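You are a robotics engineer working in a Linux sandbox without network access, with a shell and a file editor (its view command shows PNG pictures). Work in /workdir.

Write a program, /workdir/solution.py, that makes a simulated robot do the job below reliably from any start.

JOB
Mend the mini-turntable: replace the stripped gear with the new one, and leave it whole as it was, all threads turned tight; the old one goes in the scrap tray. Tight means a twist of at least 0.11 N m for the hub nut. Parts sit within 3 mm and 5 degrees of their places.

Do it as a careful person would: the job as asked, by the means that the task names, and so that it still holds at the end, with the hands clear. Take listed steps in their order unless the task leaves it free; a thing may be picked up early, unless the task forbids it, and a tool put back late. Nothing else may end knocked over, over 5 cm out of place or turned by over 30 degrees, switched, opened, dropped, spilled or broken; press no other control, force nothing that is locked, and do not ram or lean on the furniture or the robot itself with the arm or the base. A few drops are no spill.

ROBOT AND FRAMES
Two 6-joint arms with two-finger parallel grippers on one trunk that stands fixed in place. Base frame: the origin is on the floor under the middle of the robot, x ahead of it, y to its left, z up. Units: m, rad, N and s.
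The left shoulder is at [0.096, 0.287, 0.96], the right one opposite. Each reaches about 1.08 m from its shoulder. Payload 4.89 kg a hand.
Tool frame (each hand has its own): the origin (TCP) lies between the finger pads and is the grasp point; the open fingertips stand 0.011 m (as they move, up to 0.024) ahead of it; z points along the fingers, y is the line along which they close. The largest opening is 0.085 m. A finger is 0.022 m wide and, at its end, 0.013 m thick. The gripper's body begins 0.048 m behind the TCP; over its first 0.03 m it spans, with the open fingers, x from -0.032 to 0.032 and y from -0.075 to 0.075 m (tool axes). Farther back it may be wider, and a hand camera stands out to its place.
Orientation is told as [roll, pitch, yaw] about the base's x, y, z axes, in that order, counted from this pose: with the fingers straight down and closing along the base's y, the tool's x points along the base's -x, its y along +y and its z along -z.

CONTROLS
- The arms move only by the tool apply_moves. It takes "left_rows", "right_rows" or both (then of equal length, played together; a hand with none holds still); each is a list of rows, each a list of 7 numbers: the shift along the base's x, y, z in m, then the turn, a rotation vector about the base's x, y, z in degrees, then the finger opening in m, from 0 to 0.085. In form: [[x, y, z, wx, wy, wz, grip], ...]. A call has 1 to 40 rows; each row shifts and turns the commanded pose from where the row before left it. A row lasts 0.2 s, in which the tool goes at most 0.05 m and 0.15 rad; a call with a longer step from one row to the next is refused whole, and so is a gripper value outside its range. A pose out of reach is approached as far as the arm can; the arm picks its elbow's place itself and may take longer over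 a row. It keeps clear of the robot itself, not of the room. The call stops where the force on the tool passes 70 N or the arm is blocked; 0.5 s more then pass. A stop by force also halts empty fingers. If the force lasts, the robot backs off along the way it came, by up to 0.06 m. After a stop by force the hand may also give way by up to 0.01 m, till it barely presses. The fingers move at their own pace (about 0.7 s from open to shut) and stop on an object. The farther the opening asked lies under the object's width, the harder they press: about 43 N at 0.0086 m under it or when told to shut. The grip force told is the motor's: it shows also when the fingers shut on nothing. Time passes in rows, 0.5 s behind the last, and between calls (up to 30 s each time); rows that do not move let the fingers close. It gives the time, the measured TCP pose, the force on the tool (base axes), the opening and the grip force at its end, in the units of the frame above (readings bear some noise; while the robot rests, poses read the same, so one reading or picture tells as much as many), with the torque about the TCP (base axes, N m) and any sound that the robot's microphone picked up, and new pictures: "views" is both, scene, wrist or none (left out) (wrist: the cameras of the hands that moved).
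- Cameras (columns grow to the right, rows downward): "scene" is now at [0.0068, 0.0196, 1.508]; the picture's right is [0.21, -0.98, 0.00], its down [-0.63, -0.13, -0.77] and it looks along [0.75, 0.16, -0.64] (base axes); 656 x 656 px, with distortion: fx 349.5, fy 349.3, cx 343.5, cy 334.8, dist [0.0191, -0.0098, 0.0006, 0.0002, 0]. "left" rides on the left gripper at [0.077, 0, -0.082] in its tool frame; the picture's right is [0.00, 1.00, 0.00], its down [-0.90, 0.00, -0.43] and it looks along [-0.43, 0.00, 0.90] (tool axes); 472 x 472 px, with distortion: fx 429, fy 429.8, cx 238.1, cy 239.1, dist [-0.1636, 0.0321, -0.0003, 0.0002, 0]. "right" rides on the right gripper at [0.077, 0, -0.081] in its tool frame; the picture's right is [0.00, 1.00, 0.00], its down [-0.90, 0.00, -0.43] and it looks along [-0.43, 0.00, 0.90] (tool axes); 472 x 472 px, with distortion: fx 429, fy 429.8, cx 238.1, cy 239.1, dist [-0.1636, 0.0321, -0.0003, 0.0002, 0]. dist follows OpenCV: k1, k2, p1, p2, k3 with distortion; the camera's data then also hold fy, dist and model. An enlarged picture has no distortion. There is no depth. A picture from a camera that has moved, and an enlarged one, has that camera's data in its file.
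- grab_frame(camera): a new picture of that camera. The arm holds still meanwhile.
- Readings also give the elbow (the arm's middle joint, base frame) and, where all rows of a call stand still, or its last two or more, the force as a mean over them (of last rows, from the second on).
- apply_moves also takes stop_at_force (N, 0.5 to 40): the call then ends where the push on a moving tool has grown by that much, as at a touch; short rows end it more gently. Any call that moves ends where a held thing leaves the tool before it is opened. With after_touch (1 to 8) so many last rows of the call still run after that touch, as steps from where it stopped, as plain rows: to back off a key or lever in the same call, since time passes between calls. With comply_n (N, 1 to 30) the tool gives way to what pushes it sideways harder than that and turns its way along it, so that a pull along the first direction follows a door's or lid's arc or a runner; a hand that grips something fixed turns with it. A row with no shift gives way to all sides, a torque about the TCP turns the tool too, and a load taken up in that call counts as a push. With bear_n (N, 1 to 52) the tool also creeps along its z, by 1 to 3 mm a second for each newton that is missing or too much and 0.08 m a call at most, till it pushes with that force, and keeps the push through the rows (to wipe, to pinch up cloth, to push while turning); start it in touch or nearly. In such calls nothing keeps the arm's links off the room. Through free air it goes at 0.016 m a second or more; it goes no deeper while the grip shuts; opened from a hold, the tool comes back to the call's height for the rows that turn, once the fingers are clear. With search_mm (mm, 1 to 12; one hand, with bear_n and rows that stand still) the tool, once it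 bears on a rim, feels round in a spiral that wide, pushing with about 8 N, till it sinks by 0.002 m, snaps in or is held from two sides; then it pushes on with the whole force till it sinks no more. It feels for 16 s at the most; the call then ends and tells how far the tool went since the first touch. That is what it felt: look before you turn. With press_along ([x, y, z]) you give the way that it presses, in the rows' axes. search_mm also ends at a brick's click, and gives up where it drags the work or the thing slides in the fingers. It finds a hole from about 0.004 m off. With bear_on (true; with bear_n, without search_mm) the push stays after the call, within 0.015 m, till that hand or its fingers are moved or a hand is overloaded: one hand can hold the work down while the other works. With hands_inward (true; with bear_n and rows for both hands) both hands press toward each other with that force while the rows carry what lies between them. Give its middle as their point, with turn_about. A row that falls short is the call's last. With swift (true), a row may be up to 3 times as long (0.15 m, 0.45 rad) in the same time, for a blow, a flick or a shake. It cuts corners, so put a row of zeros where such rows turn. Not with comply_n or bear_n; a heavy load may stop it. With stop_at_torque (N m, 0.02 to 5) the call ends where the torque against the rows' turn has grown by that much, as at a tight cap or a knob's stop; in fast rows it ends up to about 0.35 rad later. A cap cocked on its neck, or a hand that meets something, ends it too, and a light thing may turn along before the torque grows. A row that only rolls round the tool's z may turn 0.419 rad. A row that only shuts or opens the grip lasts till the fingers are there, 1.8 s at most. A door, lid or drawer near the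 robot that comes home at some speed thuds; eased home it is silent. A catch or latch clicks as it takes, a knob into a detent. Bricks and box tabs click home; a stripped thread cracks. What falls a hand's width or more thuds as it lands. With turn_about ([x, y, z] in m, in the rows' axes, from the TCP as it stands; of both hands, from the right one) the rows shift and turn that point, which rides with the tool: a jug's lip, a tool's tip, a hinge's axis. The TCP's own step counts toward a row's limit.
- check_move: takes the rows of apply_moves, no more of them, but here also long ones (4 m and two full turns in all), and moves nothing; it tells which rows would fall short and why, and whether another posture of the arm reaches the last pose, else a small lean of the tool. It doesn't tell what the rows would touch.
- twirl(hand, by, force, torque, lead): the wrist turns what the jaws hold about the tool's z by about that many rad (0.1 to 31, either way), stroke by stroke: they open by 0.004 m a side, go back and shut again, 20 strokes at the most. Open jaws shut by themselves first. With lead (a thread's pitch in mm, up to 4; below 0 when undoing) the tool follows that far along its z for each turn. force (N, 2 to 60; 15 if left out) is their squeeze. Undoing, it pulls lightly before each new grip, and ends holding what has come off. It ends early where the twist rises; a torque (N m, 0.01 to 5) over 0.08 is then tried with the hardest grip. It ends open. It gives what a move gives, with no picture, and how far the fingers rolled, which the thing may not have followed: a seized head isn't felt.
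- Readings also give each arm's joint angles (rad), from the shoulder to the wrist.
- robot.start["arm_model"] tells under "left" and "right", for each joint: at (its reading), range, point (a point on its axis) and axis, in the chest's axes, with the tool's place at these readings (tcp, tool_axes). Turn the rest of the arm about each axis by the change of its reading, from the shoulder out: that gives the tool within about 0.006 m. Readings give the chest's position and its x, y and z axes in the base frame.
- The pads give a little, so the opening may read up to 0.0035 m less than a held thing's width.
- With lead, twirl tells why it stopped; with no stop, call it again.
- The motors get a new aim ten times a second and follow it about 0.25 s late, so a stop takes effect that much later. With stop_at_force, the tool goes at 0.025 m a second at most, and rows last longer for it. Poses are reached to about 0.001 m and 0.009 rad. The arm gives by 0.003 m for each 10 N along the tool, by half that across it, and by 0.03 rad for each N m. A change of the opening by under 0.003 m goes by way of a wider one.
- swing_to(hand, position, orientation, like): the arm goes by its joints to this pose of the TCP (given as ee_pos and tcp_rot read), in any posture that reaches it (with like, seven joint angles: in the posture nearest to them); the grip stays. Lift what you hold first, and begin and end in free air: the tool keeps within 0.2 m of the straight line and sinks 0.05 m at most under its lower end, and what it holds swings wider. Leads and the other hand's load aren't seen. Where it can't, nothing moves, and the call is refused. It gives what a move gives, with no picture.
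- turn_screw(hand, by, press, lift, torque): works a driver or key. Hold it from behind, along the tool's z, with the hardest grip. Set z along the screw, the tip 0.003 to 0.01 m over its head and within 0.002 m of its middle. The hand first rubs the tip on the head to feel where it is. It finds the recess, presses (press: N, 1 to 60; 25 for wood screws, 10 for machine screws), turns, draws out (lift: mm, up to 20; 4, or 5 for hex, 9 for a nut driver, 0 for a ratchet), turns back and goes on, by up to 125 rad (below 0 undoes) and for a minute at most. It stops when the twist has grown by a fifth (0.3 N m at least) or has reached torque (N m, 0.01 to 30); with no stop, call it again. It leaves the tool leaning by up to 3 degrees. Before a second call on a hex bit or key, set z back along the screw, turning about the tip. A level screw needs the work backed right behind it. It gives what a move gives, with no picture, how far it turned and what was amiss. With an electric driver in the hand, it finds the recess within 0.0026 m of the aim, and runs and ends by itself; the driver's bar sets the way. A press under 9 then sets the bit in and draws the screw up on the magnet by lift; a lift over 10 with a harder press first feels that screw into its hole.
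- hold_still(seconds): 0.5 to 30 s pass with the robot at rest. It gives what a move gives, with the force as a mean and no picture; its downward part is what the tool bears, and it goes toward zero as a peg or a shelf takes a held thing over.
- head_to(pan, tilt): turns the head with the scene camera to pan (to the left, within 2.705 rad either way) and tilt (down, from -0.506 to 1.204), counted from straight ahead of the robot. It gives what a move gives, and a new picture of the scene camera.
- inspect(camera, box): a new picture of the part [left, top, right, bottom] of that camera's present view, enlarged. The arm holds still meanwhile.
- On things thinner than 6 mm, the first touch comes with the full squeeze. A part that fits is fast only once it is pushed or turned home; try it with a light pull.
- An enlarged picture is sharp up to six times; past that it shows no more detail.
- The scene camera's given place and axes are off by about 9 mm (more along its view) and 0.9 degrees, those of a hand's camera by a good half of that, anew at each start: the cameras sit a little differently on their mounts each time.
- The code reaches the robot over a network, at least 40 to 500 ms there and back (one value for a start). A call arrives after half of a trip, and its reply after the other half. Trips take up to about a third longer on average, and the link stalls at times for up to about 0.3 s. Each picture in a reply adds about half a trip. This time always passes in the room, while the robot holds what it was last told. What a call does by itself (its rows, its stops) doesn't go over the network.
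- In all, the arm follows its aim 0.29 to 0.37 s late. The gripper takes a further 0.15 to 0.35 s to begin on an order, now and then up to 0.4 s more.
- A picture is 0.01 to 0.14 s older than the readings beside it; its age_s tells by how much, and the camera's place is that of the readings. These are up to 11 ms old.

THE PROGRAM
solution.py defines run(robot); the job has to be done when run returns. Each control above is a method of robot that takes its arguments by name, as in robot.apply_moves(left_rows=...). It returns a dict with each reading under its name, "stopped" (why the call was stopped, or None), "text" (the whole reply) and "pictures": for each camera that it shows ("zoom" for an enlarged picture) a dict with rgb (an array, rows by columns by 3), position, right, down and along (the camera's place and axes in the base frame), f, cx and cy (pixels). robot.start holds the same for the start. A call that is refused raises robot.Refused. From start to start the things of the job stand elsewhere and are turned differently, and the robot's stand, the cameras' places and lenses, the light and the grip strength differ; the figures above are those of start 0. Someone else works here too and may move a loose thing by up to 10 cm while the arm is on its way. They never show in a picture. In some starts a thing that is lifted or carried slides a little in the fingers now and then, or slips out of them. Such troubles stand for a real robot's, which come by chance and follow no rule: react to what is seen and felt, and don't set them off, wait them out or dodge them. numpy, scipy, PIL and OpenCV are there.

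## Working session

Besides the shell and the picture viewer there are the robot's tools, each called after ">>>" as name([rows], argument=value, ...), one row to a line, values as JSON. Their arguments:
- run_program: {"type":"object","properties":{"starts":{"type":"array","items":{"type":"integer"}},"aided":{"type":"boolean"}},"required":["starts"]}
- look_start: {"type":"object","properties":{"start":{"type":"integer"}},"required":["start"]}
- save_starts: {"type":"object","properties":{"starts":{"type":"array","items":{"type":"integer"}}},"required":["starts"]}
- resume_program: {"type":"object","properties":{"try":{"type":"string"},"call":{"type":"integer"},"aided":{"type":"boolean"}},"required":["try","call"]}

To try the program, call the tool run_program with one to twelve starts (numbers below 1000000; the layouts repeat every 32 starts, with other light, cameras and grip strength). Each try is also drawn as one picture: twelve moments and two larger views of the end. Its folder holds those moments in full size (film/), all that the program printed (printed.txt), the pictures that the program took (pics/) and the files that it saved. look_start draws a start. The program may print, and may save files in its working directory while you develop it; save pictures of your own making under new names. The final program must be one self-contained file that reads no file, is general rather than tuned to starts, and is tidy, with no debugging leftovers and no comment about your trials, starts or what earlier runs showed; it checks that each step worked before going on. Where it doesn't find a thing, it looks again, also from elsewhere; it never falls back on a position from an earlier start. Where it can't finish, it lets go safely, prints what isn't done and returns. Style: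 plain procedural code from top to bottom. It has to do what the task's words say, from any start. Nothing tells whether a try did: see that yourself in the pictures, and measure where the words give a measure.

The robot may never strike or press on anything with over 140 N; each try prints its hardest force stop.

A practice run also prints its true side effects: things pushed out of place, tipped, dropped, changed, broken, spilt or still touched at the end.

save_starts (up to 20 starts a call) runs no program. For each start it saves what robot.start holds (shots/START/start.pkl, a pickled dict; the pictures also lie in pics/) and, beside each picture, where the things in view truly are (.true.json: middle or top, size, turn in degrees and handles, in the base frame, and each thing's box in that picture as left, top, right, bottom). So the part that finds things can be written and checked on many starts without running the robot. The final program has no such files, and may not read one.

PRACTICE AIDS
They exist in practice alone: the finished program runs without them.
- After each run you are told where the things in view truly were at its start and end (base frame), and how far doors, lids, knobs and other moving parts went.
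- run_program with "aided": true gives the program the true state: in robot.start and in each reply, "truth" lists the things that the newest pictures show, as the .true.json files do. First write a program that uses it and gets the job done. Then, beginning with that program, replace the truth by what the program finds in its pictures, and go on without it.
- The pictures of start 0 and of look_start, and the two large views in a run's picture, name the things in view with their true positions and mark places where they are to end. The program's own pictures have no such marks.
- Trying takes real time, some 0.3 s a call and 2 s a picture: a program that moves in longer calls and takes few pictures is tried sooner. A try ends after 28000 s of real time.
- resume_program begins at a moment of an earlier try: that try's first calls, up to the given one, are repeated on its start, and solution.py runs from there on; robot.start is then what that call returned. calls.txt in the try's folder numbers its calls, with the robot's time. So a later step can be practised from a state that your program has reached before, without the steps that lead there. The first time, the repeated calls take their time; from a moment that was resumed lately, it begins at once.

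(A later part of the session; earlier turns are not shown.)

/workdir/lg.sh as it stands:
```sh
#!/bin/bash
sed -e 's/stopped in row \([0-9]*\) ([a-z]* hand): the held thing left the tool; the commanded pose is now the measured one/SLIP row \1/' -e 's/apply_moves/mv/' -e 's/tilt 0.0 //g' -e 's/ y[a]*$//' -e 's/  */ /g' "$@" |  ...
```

```bash
cd /workdir && sed -n 1,420p src/3_job.py
```

```text
# ---------------------------------------------------------------------------
# Looking
# ---------------------------------------------------------------------------

SURE, LIKELY, FAINT = 0.42, 0.33, 0.25  # qualities of a match from near, from afar and on the spindle
BENCH_HEIGHT = 0.765  # only a first guess: the hand's camera measures the board's level
SPINDLE_TIP = 0.084
PILOT = 0.006  # how much higher the nut rests when it is off its thread
TRAY_FLOOR = 0.004
TOOTH = np.radians(15)

# Views for the camera's calibration: turn and lean of the hand, distance, and shift to the side.
CALIBRATION_VIEWS = [(0, 0, 0.23, 0), (0, -0.25, 0.22, 0.05), (0, 0.3, 0.22, -0.05), (1.3, 0, 0.21, 0),
                     (2.4, 0.1, 0.21, 0.03), (-1.3, -0.2, 0.22, -0.03), (-1.3, 0.3, 0.22, 0.04)]

SEARCH_VIEWS = [(0, -0.2), (1.3, -0.1), (-1.3, 0.1)]  # turn and lean of the hand
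TOPPLING = ("nut", "old gear", "new gear")


def look(job):
    """A view through the camera of the hand at work, without the fingers."""
    hand = job["hand"]
    picture = command(job, "grab_frame", camera=hand)["pictures"][hand]
    view = make_view(picture, hand_pose(job) @ job["cameras"][hand])
    return covered(view, [transform(hand_pose(job), corners) for corners in finger_solids(reading(job, "grip_width"))])


def solids_round(job, height, *left_out):
    """The solids of the known things that stand higher than this."""
    solids = [transform(pose, corners) for name, pose in job["things"].items() if name not in left_out
              for corners in SHAPES[name]["solids"]]
    return [corners for corners in solids if corners[:, 2].max() > height]


def unhidden(job, view, name, pose):
    """The view without what stands higher than the thing."""
    top = pose[2, 3] + SHAPES[name]["edges"][:, 2].max()
    return covered(view, solids_round(job, top + 0.001, name))


def look_at(job, target, turn=0.0, lean=0.0, distance=0.23, aside=0.0):
    """Aim the hand's camera at a place and look; a far place is seen more from the side."""
    hand = job["hand"]
    place = offset(*target[:3, 3], yaw=bearing(job, hand, target))
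    aimed = offset(yaw=turn) @ offset(pitch=lean) @ offset(0.077 - 0.36 * distance, aside, 0.93 * distance - 0.082)
    for slant in np.arange(0, 1.0, 0.1):
        pose = place @ offset(pitch=-slant) @ aimed
        lowest = transform(pose, hand_points(WIDE_OPEN))[:, 2].min()
        pose = raised(pose, max(0, job["level"] + TRAVEL_HEIGHT - 0.012 - lowest))
        if can_reach(job, hand, pose):
            travel_to(job, pose)
            return look(job)
    return None


def calibrate(job, shape, guess, middle):
    """Find how the camera of the hand at work sits, from views of one thing. Gives the thing's pose."""
    set_grip(job, WIDE_OPEN)
    for turn_all in (0, 0.5):
        views, seeds = [], []
        for turn, lean, distance, aside in CALIBRATION_VIEWS:
            view = look_at(job, raised(guess, middle), turn - turn_all, lean, distance, aside)
            if view is None:
                continue
            seed, score = match_wide(view, shape, guess, 0.03 if seeds else 0.12, rise=0.012)
            if score > SURE:
                seed = seed @ offset(yaw=wrapped(yaw_of(seed) - yaw_of(guess), shape["period"] or 7)
                                     + yaw_of(guess) - yaw_of(seed))
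                guess = guess if seeds else seed
                views.append(view)
                seeds.append(seed)
        if len(views) >= 5:
            pose, mount, miss = fit(views, shape, guess, [0.03, 0.03, 0.03, 0, 0, 0.1 * bool(shape["period"])],
                                    (3, 4, 3, 2, 2), [0.007] * 3 + [0.015] * 3, seeds)
            if miss < 0.7:
                job["cameras"][job["hand"]] = job["cameras"][job["hand"]] @ mount
                job["calibrated"].append(job["hand"])
                return pose
    raise RuntimeError(f"the {job['hand']} hand's camera could not be calibrated")


def find_board(job):
    """The rough pose of the turntable's frame, from the scene camera."""
    pan, tilt = job["readings"]["head pan, tilt"]
    for attempt, aside in enumerate((0, 0, 0.5, -0.5, 1.0, -1.0)):
        if attempt == 1:
            use_hand(job, "right")
            park(job)
        picture = command(job, "head_to", pan=pan + aside, tilt=tilt)["pictures"]["scene"]
        view = make_view(picture, camera_pose(picture))
        pose, _ = match_wide(view, SHAPES["turntable"], offset(0.7, 0.6 * np.sin(pan + aside), BENCH_HEIGHT), 0.6)
        turned = [match_near(view, SHAPES["board"], pose @ offset(yaw=quarter * np.pi / 2), 0.006, 0.1)
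                  for quarter in range(4)]
        pose, score = max(turned, key=lambda pair: pair[1])
        if score > 0.55:
            return pose
    raise RuntimeError("the turntable was not found")


def survey(job):
    """Find the turntable, choose the main hand, calibrate its camera and find the gear and the tray."""
    rough = find_board(job)
    job["level"] = rough[2, 3]
    job["main"], helper = sorted(HANDS, key=lambda hand: apart(arm_root(job, hand), rough))
    take_up(job, helper)
    use_hand(job, job["main"])
    axis = calibrate(job, SHAPES["top"], rough, 0.06)
    job["level"] = axis[2, 3]
    things = job["things"]
    things.update({name: raised(axis, SEATS[name]) for name in ("nut", "platter")})
    for turn in (0, 0.8, -0.8):
        view = look_at(job, raised(axis, 0.02), turn, distance=0.3)
        frame, score = match_near(unhidden(job, view, "frame", axis), SHAPES["frame"], axis) if view else (axis, 0)
        if score > SURE:
            break
    else:
        raise RuntimeError("the turntable's frame was not found")
    things["frame"] = frame
    things["base"] = offset(*axis[:3, 3], yaw=yaw_of(frame))
    things.update({name: raised(things["base"], SEATS[name]) for name in STACK})
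    search(job, ["new gear", "tray"], frame @ offset(x=0.2))


def on_spindle(job, pose):
    return apart(pose, job["things"]["base"]) < 0.005 and tilt_of(pose) < 0.07


def match_on_spindle(job, view, name, yaw):
    """A part's pose on the spindle, seated or not, and the match's quality."""
    base, shape = job["things"]["base"], SHAPES[name]
    seat = offset(*base[:3, 3], yaw=yaw) @ offset(z=SEATS[name])
    view = unhidden(job, view, name, raised(seat, 0.008))
    poses = grid(raised(seat, 0.008), z=(0.008, 0.001), yaw=(shape["period"] / 2, np.radians(2.5)))
    pose = fit([view], shape, ranked(view, shape["edges"], poses, 1.5)[0],
               [0.0001, 0.0001, 0.002, 0, 0, 0.1 * bool(shape["period"])], (3, 2, 2))[0]
    if pose[2, 3] < seat[2, 3] + 0.003:
        return match_near(view, shape, raised(pose, seat[2, 3] - pose[2, 3]), 0.002, 0.05)
    return pose, quality(view, shape, pose)


def match_on_bench(job, view, name, near):
    """The pose of a loose thing that stands on the board, and the match's quality."""
    frame = job["things"]["frame"]
    centre = offset(*near[:2, 3], job["level"], yaw=yaw_of(frame))

    def on_board(poses):
        local = transform(np.linalg.inv(frame), poses[:, :3, 3])
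        return (gaps(local, [solid(BOARD_OUTLINE, 0, 0)]) < 0.005) & (abs(local[:, :2]).max(axis=1) > 0.09)

    return match_wide(view, SHAPES[name], centre, 0.26, allowed=on_board)


def search(job, names, near):
    """Look for things that stand on the board: round a place, and then all over it."""
    use_hand(job, job["main"])
    set_grip(job, WIDE_OPEN)
    frame = job["things"]["frame"]
    places = [(offset(*near[:2, 3], job["level"]), 0, 0.34)]
    places += [(frame @ offset(x, -0.02), 0, 0.34) for x in (0.22, 0, -0.22)]
    places += [(frame @ offset(x, y), turn, 0.27) for y, turn in ((-0.09, 0.9), (0.05, -0.9))
               for x in (-0.25, -0.09, 0.09, 0.25)]
    missing = list(names)
    for place, turn, distance in places:
        view = look_at(job, place, turn, distance=distance)
        for name in list(missing) if view else []:
            pose, score = match_on_bench(job, view, name, place)
            if score >= LIKELY:
                job["things"][name] = pose
                missing.remove(name)
        if not missing:
            return
    raise RuntimeError("not found: " + ", ".join(missing))


def lies_flat(job, pose):
    return tilt_of(pose) < 0.06 and abs(pose[2, 3] - job["level"]) < 0.002


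def match_lost(job, views, name, centre):
    """The pose of a part that may lie in any way near a place, or None."""
    shape = dict(SHAPES[name], colour=job["colours"].get(name, SHAPES[name]["colour"]))
    step = max(0.003, radius_of(shape) / 8)
    places = grid(centre, x=(0.12, step), y=(0.12, step), z=(0.048, step))
    pose, score = match_fallen(views, shape, places, toppled=False)
    if name in TOPPLING:
        masks = [colour_mask(view, shape) for view in views]
        if score < LIKELY or outline_fit(views, masks, shape, pose[None])[0] < 0.75:
            pose, score = match_fallen(views, shape, places, toppled=True)
            score *= score > 0.75
    points = transform(pose, part_points(name))
    hovers = min(gaps(points, solids_round(job, job["level"])).min(), points[:, 2].min() - job["level"])
    return pose if score >= LIKELY and hovers < 0.008 else None


def search_lost(job, name):
    """Look for a part from three sides: round the place where it was lost, then all over the bench."""
    use_hand(job, job["main"])
    set_grip(job, WIDE_OPEN)
    lost_at, frame = job["lost at"], job["things"]["frame"]
    places = [frame @ offset(x, y) for x in (-0.4, -0.2, 0, 0.2, 0.4) for y in (-0.1, 0.12)]
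    places = [lost_at] + sorted(places, key=lambda place: apart(place, lost_at))
    for turn_all, near in [(turn, place) for turn in (0, 0.6) for place in places]:
        centre = offset(*near[:2, 3], job["level"] + 0.035)
        views = [look_at(job, centre, turn + turn_all, lean, 0.27) for turn, lean in SEARCH_VIEWS]
        views = [view for view in views if view]
        pose = match_lost(job, views, name, centre) if len(views) > 1 else None
        if pose is None:
            continue
        if tilt_of(pose) > TOPPLED:
            heading = np.arctan2(-pose[1, 2], -pose[0, 2])
            pose = offset(*pose[:3, 3], yaw=heading) @ offset(pitch=-tilt_of(pose))
        elif not SHAPES[name]["period"]:
            pose = pose @ offset(yaw=yaw_of(lost_at) - yaw_of(pose))
        if lies_flat(job, pose) or on_spindle(job, pose):
            pose = offset(*pose[:3, 3], yaw=yaw_of(pose))
        job["things"][name] = pose
        return
    raise RuntimeError(f"the {name} is lost")


def forget(job, name):
    job["lost at"] = job["things"].pop(name)


def confirm(job, name, view):
    """Bring a thing's pose up to date from a view; a thing that is not there is forgotten."""
    expected, shape = job["things"][name], SHAPES[name]
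    if on_spindle(job, expected):
        if name != "platter":
            check_axis(job, view)
        pose, score = match_on_spindle(job, view, name, yaw_of(expected))
    else:
        pose, score = match_near(unhidden(job, view, name, expected), shape, expected, 0.006, np.pi / 6)
    if score < (FAINT if on_spindle(job, pose) else SURE):
        forget(job, name)
        raise RuntimeError(f"the {name} is not where it was expected")
    if shape["period"]:
        turned = yaw_of(pose) - yaw_of(expected)
        pose = pose @ offset(yaw=wrapped(turned, shape["period"]) - turned)
    if name in TOPPLING and job["hand"] == job["main"]:
        job["colours"].setdefault(name, colour_at(view, shape, pose))
    job["things"][name] = pose


def check_hold(job, view):
    """Measure how the held part sits in the fingers. Gives whether it sits as it was taken."""
    shape, tool, hold = SHAPES[job["held"]], hand_pose(job), job["hold"]
    pose, score = match_near(view, shape, tool @ hold, 0.002, 0)
    pads = tool @ offset(z=-0.015)
    slides = grid(pads, x=(0.014, 0.0008), z=(0.01, 0.001), pitch=(0.5, 0.05)) @ np.linalg.inv(pads) @ tool @ hold
    slid = ranked(view, open_edges(view, shape, tool @ hold), slides, 1.5)[0]
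    slid = fit([view], shape, slid, [0.002, 0.002, 0.002, 0.05, 0.05, 0], (3, 2, 2))[0]
    if quality(view, shape, slid) > max(score + 0.15, LIKELY):
        job["hold"] = np.linalg.inv(tool) @ slid
        return False
    if score < LIKELY:
        return False
    job["hold"] = np.linalg.inv(tool) @ pose
    return apart(pose, tool @ hold) < 0.0015


def check_axis(job, view):
    """Measure the spindle's place anew, since the base has some play in its frame."""
    things, name = job["things"], job["held"]
    guide = "platter" if "platter" in things and on_spindle(job, things["platter"]) else "base"
    held = [transform(hand_pose(job) @ job["hold"], corners) for corners in SHAPES[name]["solids"]] if name else []
    view = covered(unhidden(job, view, guide, things[guide]), held)
    pose, score = match_near(view, SHAPES[guide], things[guide], 0.003)
    if score > 0.55 and name != "platter":
        things["base"][:2, 3] = pose[:2, 3]


# ---------------------------------------------------------------------------
# Choosing grips and places
# ---------------------------------------------------------------------------

STACK = ("nut", "platter", "ring", "bridge", "old gear")
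ALL_ROUND = np.radians(sorted(range(-150, 181, 30), key=abs))
LEANS = (0, 0.2, -0.2, 0.4, 0.6, 0.75, 0.9, 1.05)  # of the hand, its camera going up
LEAN_LIMITS = (-0.45, 1.06)  # past these the camera or the hand's body would touch the board

# width: between the pads. opening: to come down with. height: of the TCP over the part's foot.
# headings: of the hand on the part. fits: the turns at which the part fits its seat.
# tries: turns to try, in degrees, where it does not go down. spot: where on the board it is best laid.
GEAR_GRIP = dict(width=0.020, opening=0.040, height=0.036, headings=np.radians(range(30, 360, 60)),
                 fits=np.radians([0, 60, -60, 120, -120, 180]), tries=[0, 3, -3, 6, -6], spot=(0, -0.13))
GRIPS = {
    "nut": dict(width=0.024, opening=0.040, height=0.026, headings=ALL_ROUND, fits=ALL_ROUND,
                tries=[0, 0], spot=(-0.2, 0.095)),
    "platter": dict(width=0.040, opening=0.060, height=0.030, headings=ALL_ROUND, fits=GEAR_GRIP["fits"],
                    tries=sorted(range(-28, 33, 4), key=abs), spot=(-0.25, -0.08)),
    "ring": dict(width=0.054, opening=0.068, height=0.021, headings=ALL_ROUND, fits=ALL_ROUND,
                 tries=[0, 0], spot=(-0.27, 0.045)),
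    "bridge": dict(width=0.054, opening=0.068, height=0.021, headings=(0, np.pi), fits=(0, np.pi),
                   tries=[0, 1, -1, 2, -2], spot=(-0.163, 0.025)),
    "old gear": GEAR_GRIP,
    "new gear": GEAR_GRIP,
}


def gaps(points, solids):
    """How far each point is from the nearest of some upright solids."""
    nearest = np.full(len(points), np.inf)
    for corners in solids:
        outline = cv2.convexHull(np.float32(corners[:, :2]))[:, 0]
        sides = np.roll(outline, -1, axis=0) - outline
        outward = sides[:, ::-1] * [1, -1] / (np.linalg.norm(sides, axis=1, keepdims=True) + 1e-9)
        beside = (points[:, :2] @ outward.T - (outline * outward).sum(axis=1)).max(axis=1)
        nearest = np.minimum(nearest, np.maximum(beside, points[:, 2] - corners[:, 2].max()))
    return nearest


def hand_points(opening):
    """Points all through the hand, in its own frame."""
    points = []
    for corners in finger_solids(opening) + HAND_BODY:
        bounds = zip(corners.min(axis=0), corners.max(axis=0))
        spans = [np.linspace(low, high, int((high - low) / 0.012) + 2) for low, high in bounds]
        points.append(np.stack(np.meshgrid(*spans), axis=-1).reshape(-1, 3))
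    return np.vstack(points)


def part_points(name):
    """Points all through a part, in its own frame."""
    outside = np.vstack([SHAPES[name]["edges"][::2, :3], *SHAPES[name]["solids"]])
    return np.vstack([outside, outside[::3] * [0.6, 0.6, 1], outside[::6] * [0.25, 0.25, 1]])


def in_tray(job, name, pose):
    if "tray" not in job["things"]:
        return False
    points = transform(np.linalg.inv(job["things"]["tray"]) @ pose, part_points(name))
    return points[:, 2].min() < 0.012 and gaps(points - [0, 0, 1], SHAPES["tray"]["solids"][:1]).max() < 0


def room_at(job, name, part, tool):
    """The room that the open hand has at a pose, when the part lies at its own."""
    points = transform(tool, hand_points(GRIPS[name]["opening"]))
    ground = transform(part, part_points(name))[:, 2].min()
    if points[:, 2].min() < min(ground, job["level"]) - 0.001:
        return -1.0
    return gaps(points, solids_round(job, ground + 0.002, name)).min()


def can_work_at(job, hand, tool):
    return can_reach(job, hand, tool, above(tool, 0.03), hover_over(job, tool))


def free_spots(job, name):
    """Poses on the board with room for a part, the best first."""
    frame = job["things"]["frame"]
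    spots = grid(offset(*GRIPS[name]["spot"]), x=(0.5, 0.02), y=(0.3, 0.02))
    spots = spots[np.argsort(np.linalg.norm(spots[:, :2, 3] - GRIPS[name]["spot"], axis=1))]
    footprint = part_points(name) * [1, 1, 0]
    others = solids_round(job, job["level"], name) + job["blocked"]
    found = []
    for spot in spots:
        points = transform(spot, footprint)
        if gaps(points - [0, 0, 1], [solid(BOARD_OUTLINE, 0, 0)]).max() < -0.008:
            if gaps(transform(frame, points), others).min() > 0.016:
                found.append(frame @ spot)
        if len(found) == 16:
            break
    return found


def goals_for(job, name, destination):
    """The poses at which a part may end on the spindle, in the tray or on the board, the best first."""
    things = job["things"]
    if destination == "spindle":
        seat = offset(*things["base"][:3, 3], yaw=yaw_of(job["homes"][name]))
        return [seat @ offset(z=SEATS[name] + PILOT * (name == "nut"), yaw=turn) for turn in GRIPS[name]["fits"]]
    if destination == "tray":
        return [things["tray"] @ offset(z=TRAY_FLOOR, yaw=turn) for turn in ALL_ROUND]
    turns = GRIPS[name]["fits"] if name == "bridge" else ALL_ROUND
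    return [spot @ offset(yaw=turn) for spot in free_spots(job, name) for turn in turns]


def resting(name, hold, goal):
    """The held part's pose at a goal. Where the hand cannot lean so far, it is tilted, and rights itself."""
    tool = goal @ np.linalg.inv(hold)
    lean = np.arctan2(-tool[2, 0], tool[2, 2])
    tool = tool @ offset(pitch=np.clip(lean, *LEAN_LIMITS) - lean)
    points = np.vstack([hand_points(GRIPS[name]["width"]), transform(hold, part_points(name))])
    return raised(tool @ hold, goal[2, 3] - transform(tool, points)[:, 2].min())


def choose_goal(job, hand, name, hold, goals, start):
    """The pose to which the hand can bring a part that it holds so, or None.

    Of the goals at the best place, the one that asks the least turn from the hand's start is taken.
    """
    places = [tuple(goal[:2, 3].round(4)) for goal in goals]
    turns = [0 if on_spindle(job, goal) else abs(wrapped(yaw_of(goal) - yaw_of(start) - yaw_of(hold)))
             for goal in goals]
    for index in np.lexsort((turns, [places.index(place) for place in places])):
        goal = goals[index] if on_spindle(job, goals[index]) else resting(name, hold, goals[index])
        tool = goal @ np.linalg.inv(hold)
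        if can_work_at(job, hand, tool) and room_at(job, name, goal, tool) > 0.003:
            return goal
    return None


def standing_grips(name, leans):
    """Poses of the hand on a standing part, each with its cost. The fingertips go equally deep in all."""
    grip = GRIPS[name]
    for lean in leans:
        height = grip["height"] - 0.024 + 0.012 * np.cos(lean) + 0.011 * abs(np.sin(lean))
        for heading in grip["headings"]:
            yield offset(z=height, yaw=heading) @ offset(pitch=lean) @ offset(z=0.012), 2 * abs(lean)


def toppled_grips(name, part):
    """Poses of the hand on a toppled part, with the pads level; the cost is the tilt that the part keeps."""
    ground = transform(part, part_points(name))[:, 2].min()
    for heading, way in ((0, 1), (np.pi, -1)):
        for pitch in (-0.5, -0.25, 0, 0.25, 0.5):
            lean = pitch + way * tilt_of(part)
```

```bash
cd /workdir && sed -n 421,900p src/3_job.py
```

```text
            pose = offset(z=GRIPS[name]["height"] - 0.014, yaw=heading) @ offset(pitch=lean) @ offset(z=0.012)
            lowest = transform(part @ pose, np.vstack(finger_solids(GRIPS[name]["width"])))[:, 2].min()
            back = max(0, ground + 0.002 - lowest) / np.cos(pitch)
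            yield pose @ offset(z=back), 4 * max(0.5, abs(lean - np.clip(lean, *LEAN_LIMITS)))


def choose_grip(job, name, destination):
    """The hand, and its pose in the part's frame, that brings a part to a destination, or None.

    Work on the spindle is done upright with the main hand. Far places are reached by
    leaning the hand about the line of its pads, so that the part stays level.
    """
    part = job["things"][name]
    upright = destination == "spindle" or on_spindle(job, part)
    grips = toppled_grips(name, part) if tilt_of(part) > TOPPLED else standing_grips(name, [0] if upright else LEANS)
    options = []
    for pose, cost in grips:
        tool = part @ pose
        room = room_at(job, name, part, tool)
        if room < (0.003 if destination == "spindle" else -0.002):
            continue
        misses = sum(np.linalg.norm(step_between(tool, miss) * [1, 1, 1, 0.04, 0.04, 0.04]) < 0.01
                     for miss in job["misses"])
        cost += tilt_of(tool) + 2 * abs(tool[2, 1]) + misses + 60 * max(0, 0.012 - room) + 600 * max(0, 0.003 - room)
        for hand in [job["main"]] if upright else HANDS:
            twist = abs(wrapped(yaw_of(tool) - bearing(job, hand, part)))
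            options.append((cost + 0.2 * twist + 1.5 * (hand != job["main"]), hand, pose))
    goals = goals_for(job, name, destination)
    for _, hand, pose in sorted(options, key=lambda option: option[0]):
        if can_work_at(job, hand, part @ pose):
            if choose_goal(job, hand, name, np.linalg.inv(pose), goals, part @ pose) is not None:
                return hand, pose
    return None


# ---------------------------------------------------------------------------
# Taking, carrying and laying down
# ---------------------------------------------------------------------------

TOUCH = 4.0  # N
OVER_BOARD, OVER_THINGS, BESIDE_THINGS = 0.025, 0.015, 0.018  # the room kept round a carried part


def lies_askew(job, part):
    return not lies_flat(job, part) and not on_spindle(job, part)


def missed(job, name, why):
    """Note a grip that failed; the part is to be looked for afresh."""
    job["misses"].append(hand_pose(job))
    forget(job, name)
    raise RuntimeError(why)


def come_down_on(job, name, grip):
    """Bring the open fingers round a part. One that lies askew is less well known, so they go deeper."""
    job["grip"] = GRIPS[name]["opening"]
    travel_to(job, hover_over(job, job["things"][name] @ grip))
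    deeper = 0.003 * lies_askew(job, job["things"][name])
    if not deeper:
        confirm(job, name, look(job))
    tool = job["things"][name] @ grip
    go_to(job, above(tool, 0.03))
    if feel_to(job, above(tool, -deeper), TOUCH) > 0.0035 + deeper:
        missed(job, name, "the fingers met something on their way down")
    if not deeper and apart(tool, hand_pose(job)) > 0.0008:
        go_to(job, offset(*(tool - job["aim"])[:2, 3]) @ job["aim"])


def shut_on(job, name, grip):
    """Shut the fingers on a part and note how it sits in them."""
    set_grip(job, 0)
    if not holding(job, name):
        missed(job, name, "the fingers did not get hold of it")
    part = job["things"].pop(name)
    if on_spindle(job, part):
        job["homes"].setdefault(name, part)
    job["held"], job["hold"] = name, np.linalg.inv(grip)
    job["hold"][[0, 2], 3] = (np.linalg.inv(hand_pose(job)) @ part)[[0, 2], 3]


def carrying_rise(job, tool):
    """How much higher than at this pose the hand must be to carry its part clear of everything."""
    points = np.vstack([hand_points(GRIPS[job["held"]]["width"]), transform(job["hold"], part_points(job["held"]))])
    points = transform(tool, points)
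    rise = job["level"] + OVER_BOARD - points[:, 2].min()
    for corners in solids_round(job, job["level"]):
        near = gaps(points - [0, 0, 1], [corners]) < BESIDE_THINGS
        if near.any():
            rise = max(rise, corners[:, 2].max() + OVER_THINGS - points[near, 2].min())
    return rise


def lift(job):
    """Lift the held part off the spindle, or off whatever it lies on."""
    rise = carrying_rise(job, job["aim"])
    if rise > 0.003 and feel_to(job, raised(job["aim"], rise), 12) > 0.005:
        raise RuntimeError("it is held down")


def carry_over(job, tool):
    """Carry the held part to above a pose of the hand, low, so that it cannot fall far."""
    for leg in legs_to(job, raised(tool, carrying_rise(job, tool))):
        way = [job["aim"]] + way_to(job, leg, 0.015)
        least = np.array([pose[2, 3] + carrying_rise(job, pose) for pose in way])
        rows_apart = abs(np.arange(len(way)) - np.arange(len(way))[:, None])
        heights = (least - 0.025 * rows_apart).max(axis=1)
        way = [raised(pose, height - pose[2, 3]) for pose, height in zip(way, heights)]
        stopped = follow(job, way_to(job, way[0], 0.025) + way[1:])
        if stopped:
            raise RuntimeError(stopped)


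def release(job):
    """Open the fingers and note the part where the hand has put it."""
    name, part = job["held"], hand_pose(job) @ job["hold"]
    height = part[2, 3] if on_spindle(job, part) else job["level"] + TRAY_FLOOR * in_tray(job, name, part)
    job["things"][name] = offset(*part[:2, 3], height, yaw=yaw_of(part))
    job["held"] = None
    set_grip(job, GRIPS[name]["opening"])


def seat_part(job, seat):
    """Slide the held part down the spindle. Where it sticks, feel round in a spiral, then try it turned."""
    grip = np.linalg.inv(job["hold"])
    height = (seat @ grip)[2, 3]
    over = job["level"] + SPINDLE_TIP + 0.005 - seat[2, 3]
    for turn in np.radians(GRIPS[job["held"]]["tries"]):
        go_to(job, seat @ offset(z=over, yaw=turn) @ grip, 0.001)
        if feel_to(job, seat @ offset(z=-0.002, yaw=turn) @ grip, TOUCH, 0.002) == 0:
            return
        while hand_pose(job)[2, 3] > height + 0.002:
            before = hand_pose(job)[2, 3]
            follow(job, [job["aim"]], bear_n=8, search_mm=3)
            job["aim"] = hand_pose(job)
            if job["aim"][2, 3] > before - 0.0015:
                break
            seat = offset(*(job["aim"] @ job["hold"] - seat)[:2, 3]) @ seat
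        else:
            return
        over = job["aim"][2, 3] - height + 0.005
        go_to(job, seat @ offset(z=over, yaw=turn) @ grip)
    raise RuntimeError("it does not go down to its seat")


def set_down(job, goal):
    """Lower the held part until it stands on the board or in the tray."""
    short = feel_to(job, raised(goal, -0.002) @ np.linalg.inv(job["hold"]), TOUCH, 0.003)
    if short > 0.015:
        job["blocked"].append(transform(goal, SHAPES[job["held"]]["solids"][0]))
        raise RuntimeError("something is in its way")


def lay(job, destination):
    """Bring the held part to the spindle, the tray or the board, let go and look at it."""
    name = job["held"]
    lift(job)
    goals = goals_for(job, name, destination)
    goal = choose_goal(job, job["hand"], name, job["hold"], goals, hand_pose(job))
    if goal is None:
        raise RuntimeError(f"it cannot be brought to the {destination}")
    carry_over(job, goal @ np.linalg.inv(job["hold"]))
    if destination == "spindle":
        view = look(job)
        if not check_hold(job, view):
            raise RuntimeError("it has slid in the fingers")
        check_axis(job, view)
        seat_part(job, offset(*(job["things"]["base"] - goal)[:2, 3]) @ goal)
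    else:
        set_down(job, goal)
    release(job)
    back_away(job)
    view = look(job)
    confirm(job, name, view)
    if destination == "tray":
        confirm(job, "tray", view)


def let_go(job):
    """After a mishap: lay a held part on the board, open the fingers and lift the hand."""
    try:
        if job["held"]:
            lay(job, "board")
    except RuntimeError as trouble:
        print("While laying it on the board:", trouble)
        if job["held"]:
            feel_to(job, raised(job["aim"], job["level"] - job["aim"][2, 3]), TOUCH)
            release(job)
    set_grip(job, max(0.04, min(WIDE_OPEN, reading(job, "grip_width") + 0.012)))
    back_away(job)


def lies_at(job, name, destination):
    part = job["things"][name]
    if destination == "spindle":
        return on_spindle(job, part) and part[2, 3] < job["level"] + SEATS[name] + PILOT * (name == "nut") + 0.0025
    if destination == "tray":
        return in_tray(job, name, part)
    return lies_flat(job, part)


def pick_up(job, name, destination):
    """Take a part. Gives where this grip can bring it: the destination, or else the board."""
    part = job["things"][name]
    choice = None if lies_askew(job, part) else choose_grip(job, name, destination)
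    if choice is None:
        destination, choice = "board", choose_grip(job, name, "board")
    if choice is None:
        missed(job, name, "no hand can get at it")
    hand, grip = choice
    use_hand(job, hand)
    if hand not in job["calibrated"] and lies_flat(job, part):
        job["things"][name] = calibrate(job, SHAPES[name], part, 0.015)
    come_down_on(job, name, grip)
    shut_on(job, name, grip)
    return destination


def carry(job, name, destination):
    """Bring a part to the spindle, the tray or the board, and see that it is there."""
    for _ in range(15):
        if not job["held"]:
            if "tray" not in job["things"]:
                search(job, ["tray"], job["lost at"])
            if name not in job["things"]:
                search_lost(job, name)
            if lies_at(job, name, destination):
                return
        try:
            lay(job, destination if job["held"] else pick_up(job, name, destination))
        except RuntimeError as trouble:
            print(f"{name}: {trouble}; trying again")
            let_go(job)
    raise RuntimeError(f"the {name} could not be brought to the {destination}")


# ---------------------------------------------------------------------------
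# The hub nut
# ---------------------------------------------------------------------------

PITCH = 1.0  # mm
TIGHT = 0.16  # N m, safely over the 0.11 asked for


def reach_nut(job):
    """Bring the main hand's open fingers round the nut on the spindle."""
    use_hand(job, job["main"])
    nut = job["things"]["nut"]
    for _ in range(3):
        try:
            grip = offset(z=GRIPS["nut"]["height"], yaw=bearing(job, job["hand"], nut) - yaw_of(nut))
            come_down_on(job, "nut", grip)
            return
        except RuntimeError as trouble:
            print(f"nut: {trouble}; trying again")
            job["things"]["nut"] = nut
            back_away(job)
    raise RuntimeError("the hand cannot get at the hub nut")


def turn_nut(job, by, rise, **options):
    """Twirl the nut, which stands so far over its seat. Gives why that stopped and the angle turned."""
    nut = job["things"]["nut"]
    height = job["level"] + SEATS["nut"] + rise + GRIPS["nut"]["height"]
    go_to(job, offset(*nut[:2, 3], height, yaw=bearing(job, job["hand"], nut)), 0.0015)
    reply = command(job, "twirl", hand=job["hand"], by=by, force=30, lead=float(np.sign(by)) * PITCH, **options)
    job["grip"], job["aim"] = GRIPS["nut"]["opening"], hand_pose(job)
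    return str(reply["stopped"]), abs(reply["fingers rolled"])


def undo_nut(job):
    """Undo the hub nut until it comes off its thread; it is then held."""
    reach_nut(job)
    turned = 0.0
    for _ in range(7):
        why, angle = turn_nut(job, -14, min(PILOT, turned * PITCH / 1000 / (2 * np.pi)))
        turned += angle
        if "come off" in why:
            job["things"]["nut"] = hand_pose(job) @ offset(z=-GRIPS["nut"]["height"])
            shut_on(job, "nut", offset(z=GRIPS["nut"]["height"]))
            return
    raise RuntimeError("the hub nut does not come off")


def tighten_nut(job):
    """Screw the hub nut down until its twist rises. Gives whether it is then tight and down on the platter."""
    reach_nut(job)
    turned, tight = 0.0, False
    for _ in range(6):
        why, angle = turn_nut(job, 14, max(0.0, PILOT - turned * PITCH / 1000 / (2 * np.pi)), torque=TIGHT)
        turned, tight = turned + angle, "torque asked for" in why
        if tight:
            break
    back_away(job)
    confirm(job, "nut", look(job))
    return tight and job["things"]["nut"][2, 3] < job["level"] + SEATS["nut"] + 0.002


# ---------------------------------------------------------------------------
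# The job
# ---------------------------------------------------------------------------


def new_job(robot):
    chest = offset(*robot.start["chest position"])
    chest[:3, :3] = np.array(robot.start["chest axes"]).T
    job = {"robot": robot, "readings": dict(robot.start), "arms": robot.start["arm_model"], "chest": chest,
           "held": None, "hold": None, "level": BENCH_HEIGHT,
           "cameras": {}, "calibrated": [], "things": {}, "homes": {}, "colours": {}, "blocked": [], "misses": []}
    for hand in HANDS:
        take_up(job, hand)
        job["cameras"][hand] = np.linalg.inv(hand_pose(job)) @ camera_pose(robot.start["pictures"][hand])
    return job


def take_apart(job):
    job["homes"]["nut"] = job["things"]["nut"]
    undo_nut(job)
    for name in ("nut", "platter", "ring", "bridge"):
        carry(job, name, "board")
    carry(job, "old gear", "tray")


def put_together(job):
    """The new gear's teeth go in line with the frame, and the platter's socket follows the gear's hub."""
    things, homes = job["things"], job["homes"]
    old_turn = yaw_of(homes["old gear"])
    homes["new gear"] = offset(yaw=old_turn - wrapped(old_turn - yaw_of(things["frame"]), TOOTH))
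    carry(job, "new gear", "spindle")
    homes["platter"] = homes["platter"] @ offset(yaw=wrapped(yaw_of(things["new gear"]) - old_turn, np.pi / 3))
    for name in ("bridge", "ring", "platter"):
        carry(job, name, "spindle")
    for _ in range(3):
        carry(job, "nut", "spindle")
        if tighten_nut(job):
            return
        print("The hub nut did not get tight on the platter; starting it afresh")
        undo_nut(job)
    raise RuntimeError("the hub nut is not tight")


def mend(job):
    survey(job)
    take_apart(job)
    put_together(job)


def run(robot):
    job = new_job(robot)
    for step in (mend, let_go, park):
        try:
            step(job)
        except (RuntimeError, robot.Refused) as trouble:
            print("Not done:", trouble)
```

```bash
cd /workdir && cat x_topple.py && cat src/9_dev.py && ls runs | tail -30 && ./lg.sh runs/023_start17/log.txt | tail -90
```

```text
_RND = np.random.default_rng()
def topple(job, name):
    part = job["things"][name]; hand = job["main"]; use_hand(job, hand)
    for heading in _RND.permutation(GRIPS[name]["headings"]):
        lean = 1.05
        h = GRIPS[name]["height"] - 0.024 + 0.012 * np.cos(lean) + 0.011 * np.sin(lean)
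        grip = offset(z=h, yaw=heading) @ offset(pitch=lean) @ offset(z=0.012)
        tool = part @ grip
        end = raised(tool @ offset(pitch=-1.5), 0.0)
        if can_work_at(job, hand, tool) and can_work_at(job, hand, end) and room_at(job, name, part, tool) > 0.003 and room_at(job, name, part, raised(end, 0.01)) > 0.003: break
    else:
        print("cannot topple"); return
    come_down_on(job, name, grip); shut_on(job, name, grip); lift(job)
    pts = np.vstack([hand_points(0.02), transform(job["hold"], part_points(name))])
    end = raised(end, job["level"] - transform(end, pts)[:, 2].min())
    carry_over(job, end); feel_to(job, end, 4); release(job); back_away(job); forget(job, name)
    print("TOPPLED", name, "; it slipped out")
def mend(job):
    survey(job)
    job["homes"]["nut"] = job["things"]["nut"]
    lay(job, pick_up(job, "new gear", "board"))
    for k in range(2):
        topple(job, "new gear"); carry(job, "new gear", "board")
    undo_nut(job); carry(job, "nut", "board")
    for k in range(3):
        topple(job, "nut")
        if k == 2 and "nut" not in job["things"]:
            search_lost(job, "nut")
            p = job["things"]["nut"] @ offset(z=0.014) @ offset(pitch=np.pi)
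            if tilt_of(p) < 2:
                job["things"]["nut"] = offset(*p[:3, 3], yaw=np.arctan2(-p[1, 2], -p[0, 2])) @ offset(pitch=-tilt_of(p))
                try: lay(job, pick_up(job, "nut", "board")); forget(job, "nut")
                except RuntimeError as e: print(e); let_go(job)
                print("FLIPPED; it slipped out")
        carry(job, "nut", "board")


# ======== development logging ========
import pickle, time, traceback
_N = [0]; _TRUTH = {}
_NAMES = {"nut": "hub nut", "platter": "mini-turntable platter", "ring": "slip ring", "bridge": "gear bridge",
          "old gear": "stripped gear", "new gear": "gear", "tray": "scrap tray", "base": "mini-turntable base"}
def _f(p): return '(%.1f %.1f %.1f) yaw %.1f tilt %.1f' % (*(p[:3, 3] * 1000), np.degrees(yaw_of(p)), np.degrees(tilt_of(p)))
def _t(name):
    t = _TRUTH.get(_NAMES.get(name))
    return '' if not t else ' TRUE %s foot %s yaw %s tilt %s' % ((t.get('centre') or t.get('top'))[:2], t.get('foot_top_z', [0])[0], t.get('yaw'), t.get('tilt'))
_print = print; _OUT = open('log.txt', 'w')
def print(*a, file=None):
    if file is None: _print(*a)
    _print(*a, file=_OUT, flush=True)
def _log(job, *a): _print('[%d %.0fs]' % (_N[0], job['readings']['clock']), *a, file=_OUT, flush=True)
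_command = command
def command(job, control, **k):
    r = _command(job, control, **k); _N[0] += 1
    for t in r.get('truth') or []: _TRUTH[t['name']] = t
    sounds = [l for l in r['text'].split('\n') if 'sound' in l or 'heard' in l]
    if r.get('stopped') or sounds or control == 'twirl':
        _log(job, '   ', control, _f(hand_pose(job)), 'w %.1f' % (1000 * reading(job, 'grip_width')), r.get('fingers rolled', ''), 'TOUCH' if 'as much as was asked' in str(r.get('stopped')) else 'SPIRAL ' + str(r.get('stopped'))[30:75] if 'search_mm' in k else r.get('stopped'), sounds or '', reading(job, 'wrist_force'), 'aim', _f(job['aim'])[:21])
    if control == 'grab_frame':
        np.save('cam_%03d.npy' % _N[0], np.array([hand_pose(job), job['cameras'][job['hand']], np.eye(4) * reading(job, 'grip_width')]))
        cv2.imwrite('cam_%03d.png' % _N[0], r['pictures'][job['hand']]['rgb'][:, :, ::-1])
        pickle.dump(({k: v for k, v in r['pictures'][job['hand']].items() if k != 'rgb'}, r.get('truth'), {k: v for k, v in job.items() if k != 'robot' and k != 'readings'}), open('cam_%03d.pkl' % _N[0], 'wb'))
    return r
def _wrap(name, before=None, after=None):
    fn = globals()[name]
    def w(*a, **k):
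        if before: before(*a, **k)
        r = fn(*a, **k)
        if after: after(r, *a, **k)
        return r
    globals()[name] = w
_Q = []
def _save(job, tag):
    pickle.dump({k: v for k, v in job.items() if k not in ('robot', 'readings')}, open('state_%03d_%s.pkl' % (_N[0], tag.replace(' ', '_')), 'wb'))
_wrap('quality', after=lambda r, *a: _Q.append(round(float(r), 2)))
def _q():
    q = _Q[-5:]; _Q.clear(); return 'q%s' % q
_wrap('find_board', after=lambda r, job: _log(job, 'board', _f(r), _q()))
_wrap('calibrate', after=lambda r, job, *a: _log(job, 'calibrated', job['hand'], _f(r), np.round(job['cameras'][job['hand']][:3, 3] * 1000, 1), _q(), _t('nut')))
_wrap('search', after=lambda r, job, names, near: [_log(job, 'search', n, _f(job['things'][n]), _q(), _t(n)) for n in names])
_wrap('confirm', after=lambda r, job, n, v: _log(job, '  confirm', n, 'True', _f(job['things'][n]), _q(), _t(n)))
_wrap('check_hold', before=lambda job, v: _log(job, '  hold was', _f(job['hold'])), after=lambda r, job, v: _log(job, '  hold', r, _f(job['hold']), _q(), '=>', _f(hand_pose(job) @ job['hold']), _t(job['held'])))
_wrap('check_axis', after=lambda r, job, v: _log(job, '  axis', _f(job['things']['base']), _q(), _t('base')))
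_wrap('search_lost', before=lambda job, n: (_log(job, 'FALLEN', n, _f(job['lost at'])), _save(job, 'fallen_' + n)), after=lambda r, job, n: _log(job, 'found', n, _f(job['things'][n]), _t(n)))
_wrap('match_fallen', after=lambda r, views, shape, places, toppled: print('   any way', _f(r[0]), round(r[1], 2), _q() and '', file=_OUT))
_wrap('shut_on', after=lambda r, job, n, g: _log(job, '  shut', job['hand'], _f(hand_pose(job)), 'w %.1f' % (1000 * reading(job, 'grip_width')), reading(job, 'finger_force')))
_wrap('release', before=lambda job: _log(job, '  release', _f(hand_pose(job) @ job['hold']), reading(job, 'wrist_force')))
_wrap('carry', before=lambda job, n, d: (_log(job, 'CARRY', n, d), _save(job, n + '_' + d)))
_wrap('undo_nut', before=lambda job: (_log(job, 'UNDO'), _save(job, 'undo')))
_wrap('tighten_nut', before=lambda job: (_log(job, 'TIGHTEN'), _save(job, 'tighten')))
_run = run
def run(robot):
    t = time.time()
    try: _run(robot)
    except Exception: print(traceback.format_exc())
    print('real %.0f s, cpu %.0f s, calls %d' % (time.time() - t, time.process_time(), _N[0]))
020_start18
020_start2
020_start21
020_start24
020_start3
020_start5
020_start6
020_start7
020_start8
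021_start1
021_start11
021_start16
022_start11
022_start12
022_start16
022_start17
022_start22
022_start25
022_start28
022_start3
022_start5
022_start6
022_start7
022_start9
023_start12
023_start13
023_start17
023_start20
023_start29
023_start4
 any way (666.7 103.1 788.1) yaw -63.1 tilt 120.1 1.0 
[56 117s] found new gear (666.7 103.1 788.1) yaw -72.3 tilt 120.1 TRUE [0.663, 0.116] foot 0.744 yaw -2.0 tilt 123
[59 138s] mv (659.6 125.4 818.5) yaw -72.4 tilt 14.5 w 41.6 TOUCH [-0.5, -0.9, 0.0] aim (659.7 125.1 819.8)
new gear: the fingers met something on their way down; trying again
[62 142s] FALLEN new gear (666.7 103.1 788.1) yaw -72.3 tilt 120.1
 any way (667.5 111.0 786.4) yaw -118.2 tilt 53.9 0.13 
 any way (669.3 104.9 789.0) yaw 177.0 tilt 119.5 1.0 
[70 157s] found new gear (669.3 104.9 789.0) yaw -71.6 tilt 119.5 TRUE [0.665, 0.117] foot 0.744 yaw 0.0 tilt 123
[73 179s] mv (662.5 125.7 820.8) yaw -71.5 tilt 14.2 w 40.2 TOUCH [-0.5, 0.2, -0.2] aim (662.2 125.8 821.2)
new gear: the fingers met something on their way down; trying again
[76 183s] FALLEN new gear (669.3 104.9 789.0) yaw -71.6 tilt 119.5
 any way (672.3 106.4 765.6) yaw -10.5 tilt 50.4 0.15 
 any way (669.2 104.6 789.4) yaw 53.8 tilt 120.3 1.0 
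[83 197s] found new gear (669.2 104.6 789.4) yaw -72.3 tilt 120.3 TRUE [0.665, 0.117] foot 0.744 yaw 0.0 tilt 123
[86 219s] mv (662.5 125.2 820.9) yaw -72.1 tilt 14.4 w 40.5 TOUCH [0.3, 0.4, 1.2] aim (662.3 125.5 821.5)
new gear: the fingers met something on their way down; trying again
[89 223s] FALLEN new gear (669.2 104.6 789.4) yaw -72.3 tilt 120.3
 any way (669.2 105.8 768.2) yaw -12.7 tilt 49.6 0.12 
 any way (669.4 104.3 788.6) yaw 105.7 tilt 119.0 1.0 
[96 237s] found new gear (669.4 104.3 788.6) yaw -71.8 tilt 119.0 TRUE [0.665, 0.117] foot 0.744 yaw 0.0 tilt 123
[99 259s] mv (662.7 125.8 818.9) yaw -71.7 tilt 14.1 w 41.1 TOUCH [-0.2, 0.3, -0.1] aim (662.6 125.9 820.5)
new gear: the fingers met something on their way down; trying again
[102 263s] FALLEN new gear (669.4 104.3 788.6) yaw -71.8 tilt 119.0
 any way (670.1 113.4 786.3) yaw 48.9 tilt 54.3 0.13 
 any way (671.5 106.7 789.3) yaw -122.1 tilt 119.2 1.0 
[109 277s] found new gear (671.5 106.7 789.3) yaw -71.1 tilt 119.2 TRUE [0.667, 0.12] foot 0.744 yaw 0.0 tilt 123
[112 296s] mv (663.3 129.0 820.3) yaw -71.3 tilt 14.5 w 40.5 TOUCH [0.5, 0.5, 0.7] aim (663.8 128.4 820.8)
new gear: the fingers met something on their way down; trying again
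[115 300s] FALLEN new gear (671.5 106.7 789.3) yaw -71.1 tilt 119.2
 any way (669.7 113.3 786.6) yaw -40.8 tilt 54.3 0.13 
 any way (671.4 107.1 789.1) yaw -70.2 tilt 121.2 1.0 
[122 314s] found new gear (671.4 107.1 789.1) yaw -72.2 tilt 121.2 TRUE [0.667, 0.12] foot 0.744 yaw 0.0 tilt 123
[125 335s] mv (664.7 128.4 820.5) yaw -72.2 tilt 14.4 w 40.4 TOUCH [0.5, 0.1, 0.4] aim (664.5 128.4 821.4)
new gear: the fingers met something on their way down; trying again
[129 341s] FALLEN new gear (671.4 107.1 789.1) yaw -72.2 tilt 121.2
 any way (669.5 107.3 767.6) yaw -135.1 tilt 49.9 0.16 
 any way (671.9 106.8 789.0) yaw -11.4 tilt 119.6 1.0 
[136 354s] found new gear (671.9 106.8 789.0) yaw -71.2 tilt 119.6 TRUE [0.668, 0.12] foot 0.744 yaw -1.0 tilt 123
[139 377s] mv (664.9 127.6 820.2) yaw -71.1 tilt 14.3 w 41.2 TOUCH [-0.9, 0.4, 0.1] aim (664.8 127.5 821.4)
new gear: the fingers met something on their way down; trying again
[142 382s] FALLEN new gear (671.9 106.8 789.0) yaw -71.2 tilt 119.6
 any way (670.6 107.0 768.5) yaw -13.0 tilt 52.5 0.14 
 any way (671.6 106.7 789.0) yaw -121.1 tilt 118.9 1.0 
[149 395s] found new gear (671.6 106.7 789.0) yaw -72.2 tilt 118.9 TRUE [0.668, 0.12] foot 0.744 yaw -2.0 tilt 123
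[152 416s] mv (663.8 127.3 819.4) yaw -72.1 tilt 14.2 w 41.2 TOUCH [-0.6, 0.2, -0.7] aim (664.0 127.4 820.8)
new gear: the fingers met something on their way down; trying again
[155 421s] FALLEN new gear (671.6 106.7 789.0) yaw -72.2 tilt 118.9
 any way (667.6 114.1 786.7) yaw 2.4 tilt 53.8 0.15 
 any way (668.7 107.9 789.9) yaw 153.1 tilt 120.6 1.0 
[162 434s] found new gear (668.7 107.9 789.9) yaw -74.0 tilt 120.6 TRUE [0.665, 0.121] foot 0.744 yaw -1.0 tilt 123
[165 455s] mv (662.6 129.1 819.2) yaw -73.9 tilt 14.2 w 41.1 TOUCH [-1.4, -0.4, -0.8] aim (662.0 129.0 821.2)
new gear: the fingers met something on their way down; trying again
[168 459s] FALLEN new gear (668.7 107.9 789.9) yaw -74.0 tilt 120.6
 any way (666.1 110.0 767.2) yaw -131.1 tilt 50.1 0.13 
 any way (667.3 109.5 789.3) yaw 171.4 tilt 120.9 1.0 
[175 473s] found new gear (667.3 109.5 789.3) yaw -72.8 tilt 120.9 TRUE [0.664, 0.122] foot 0.744 yaw -1.0 tilt 123
[178 494s] mv (660.3 131.4 820.4) yaw -73.0 tilt 14.4 w 40.2 TOUCH [0.2, 1.5, 1.0] aim (660.5 131.1 821.5)
new gear: the fingers met something on their way down; trying again
[181 498s] FALLEN new gear (667.3 109.5 789.3) yaw -72.8 tilt 120.9
 any way (664.6 108.8 769.8) yaw -14.1 tilt 51.6 0.14 
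 any way (667.4 109.2 790.4) yaw -9.7 tilt 120.7 1.0 
[188 512s] found new gear (667.4 109.2 790.4) yaw -71.6 tilt 120.7 TRUE [0.664, 0.122] foot 0.744 yaw -1.0 tilt 123
[191 534s] mv (660.1 129.9 819.7) yaw -71.4 tilt 14.3 w 41.3 TOUCH [-0.2, 0.8, -1.1] aim (659.9 129.8 822.3)
new gear: the fingers met something on their way down; trying again
[194 539s] FALLEN new gear (667.4 109.2 790.4) yaw -71.6 tilt 120.7
 any way (671.5 116.2 766.7) yaw -16.4 tilt 49.9 0.13 
 any way (664.1 110.9 788.8) yaw -81.6 tilt 119.8 1.0 
[201 553s] found new gear (664.1 110.9 788.8) yaw -73.5 tilt 119.8 TRUE [0.66, 0.123] foot 0.744 yaw -1.0 tilt 123
[204 575s] mv (658.2 131.8 820.7) yaw -73.2 tilt 14.3 w 40.3 TOUCH [0.6, 0.4, 1.0] aim (658.0 131.9 820.8)
new gear: the fingers met something on their way down; trying again
[208 581s] FALLEN new gear (664.1 110.9 788.8) yaw -73.5 tilt 119.8
 any way (664.3 111.6 769.5) yaw -15.4 tilt 50.7 0.14 
 any way (664.2 110.7 789.6) yaw -65.4 tilt 120.3 1.0 
[215 594s] found new gear (664.2 110.7 789.6) yaw -73.1 tilt 120.3 TRUE [0.66, 0.123] foot 0.744 yaw 0.0 tilt 123
[219 617s] mv (657.8 131.7 820.9) yaw -73.1 tilt 14.3 w 39.7 TOUCH [-0.2, 0.1, 0.9] aim (657.5 131.7 821.5)
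new gear: the fingers met something on their way down; trying again
[222 622s] FALLEN new gear (664.2 110.7 789.6) yaw -73.1 tilt 120.3
 any way (662.7 116.8 786.7) yaw -11.6 tilt 54.5 0.13 
 any way (664.6 110.4 789.1) yaw -68.3 tilt 119.2 1.0 
[229 635s] found new gear (664.6 110.4 789.1) yaw -71.4 tilt 119.2 TRUE [0.66, 0.123] foot 0.744 yaw 0.0 tilt 123
[232 656s] mv (657.2 131.0 820.8) yaw -71.4 tilt 14.6 w 40.5 TOUCH [-0.4, -0.8, 1.6] aim (657.3 131.2 820.8)
new gear: the fingers met something on their way down; trying again
[235 660s] FALLEN new gear (664.6 110.4 789.1) yaw -71.4 tilt 119.2
 any way (666.6 112.1 767.3) yaw -11.5 tilt 49.9 0.13 
 any way (664.4 110.4 790.1) yaw -76.9 tilt 119.5 1.0 
[242 674s] found new gear (664.4 110.4 790.1) yaw -72.7 tilt 119.5 TRUE [0.66, 0.123] foot 0.744 yaw 0.0 tilt 123
[245 694s] mv (658.2 131.4 821.0) yaw -72.6 tilt 14.0 w 40.1 TOUCH [0.4, 0.2, 0.9] aim (657.9 131.5 821.9)
new gear: the fingers met something on their way down; trying again
Not done: the new gear could not be brought to the board
real 736 s, cpu 260 s, calls 250
```

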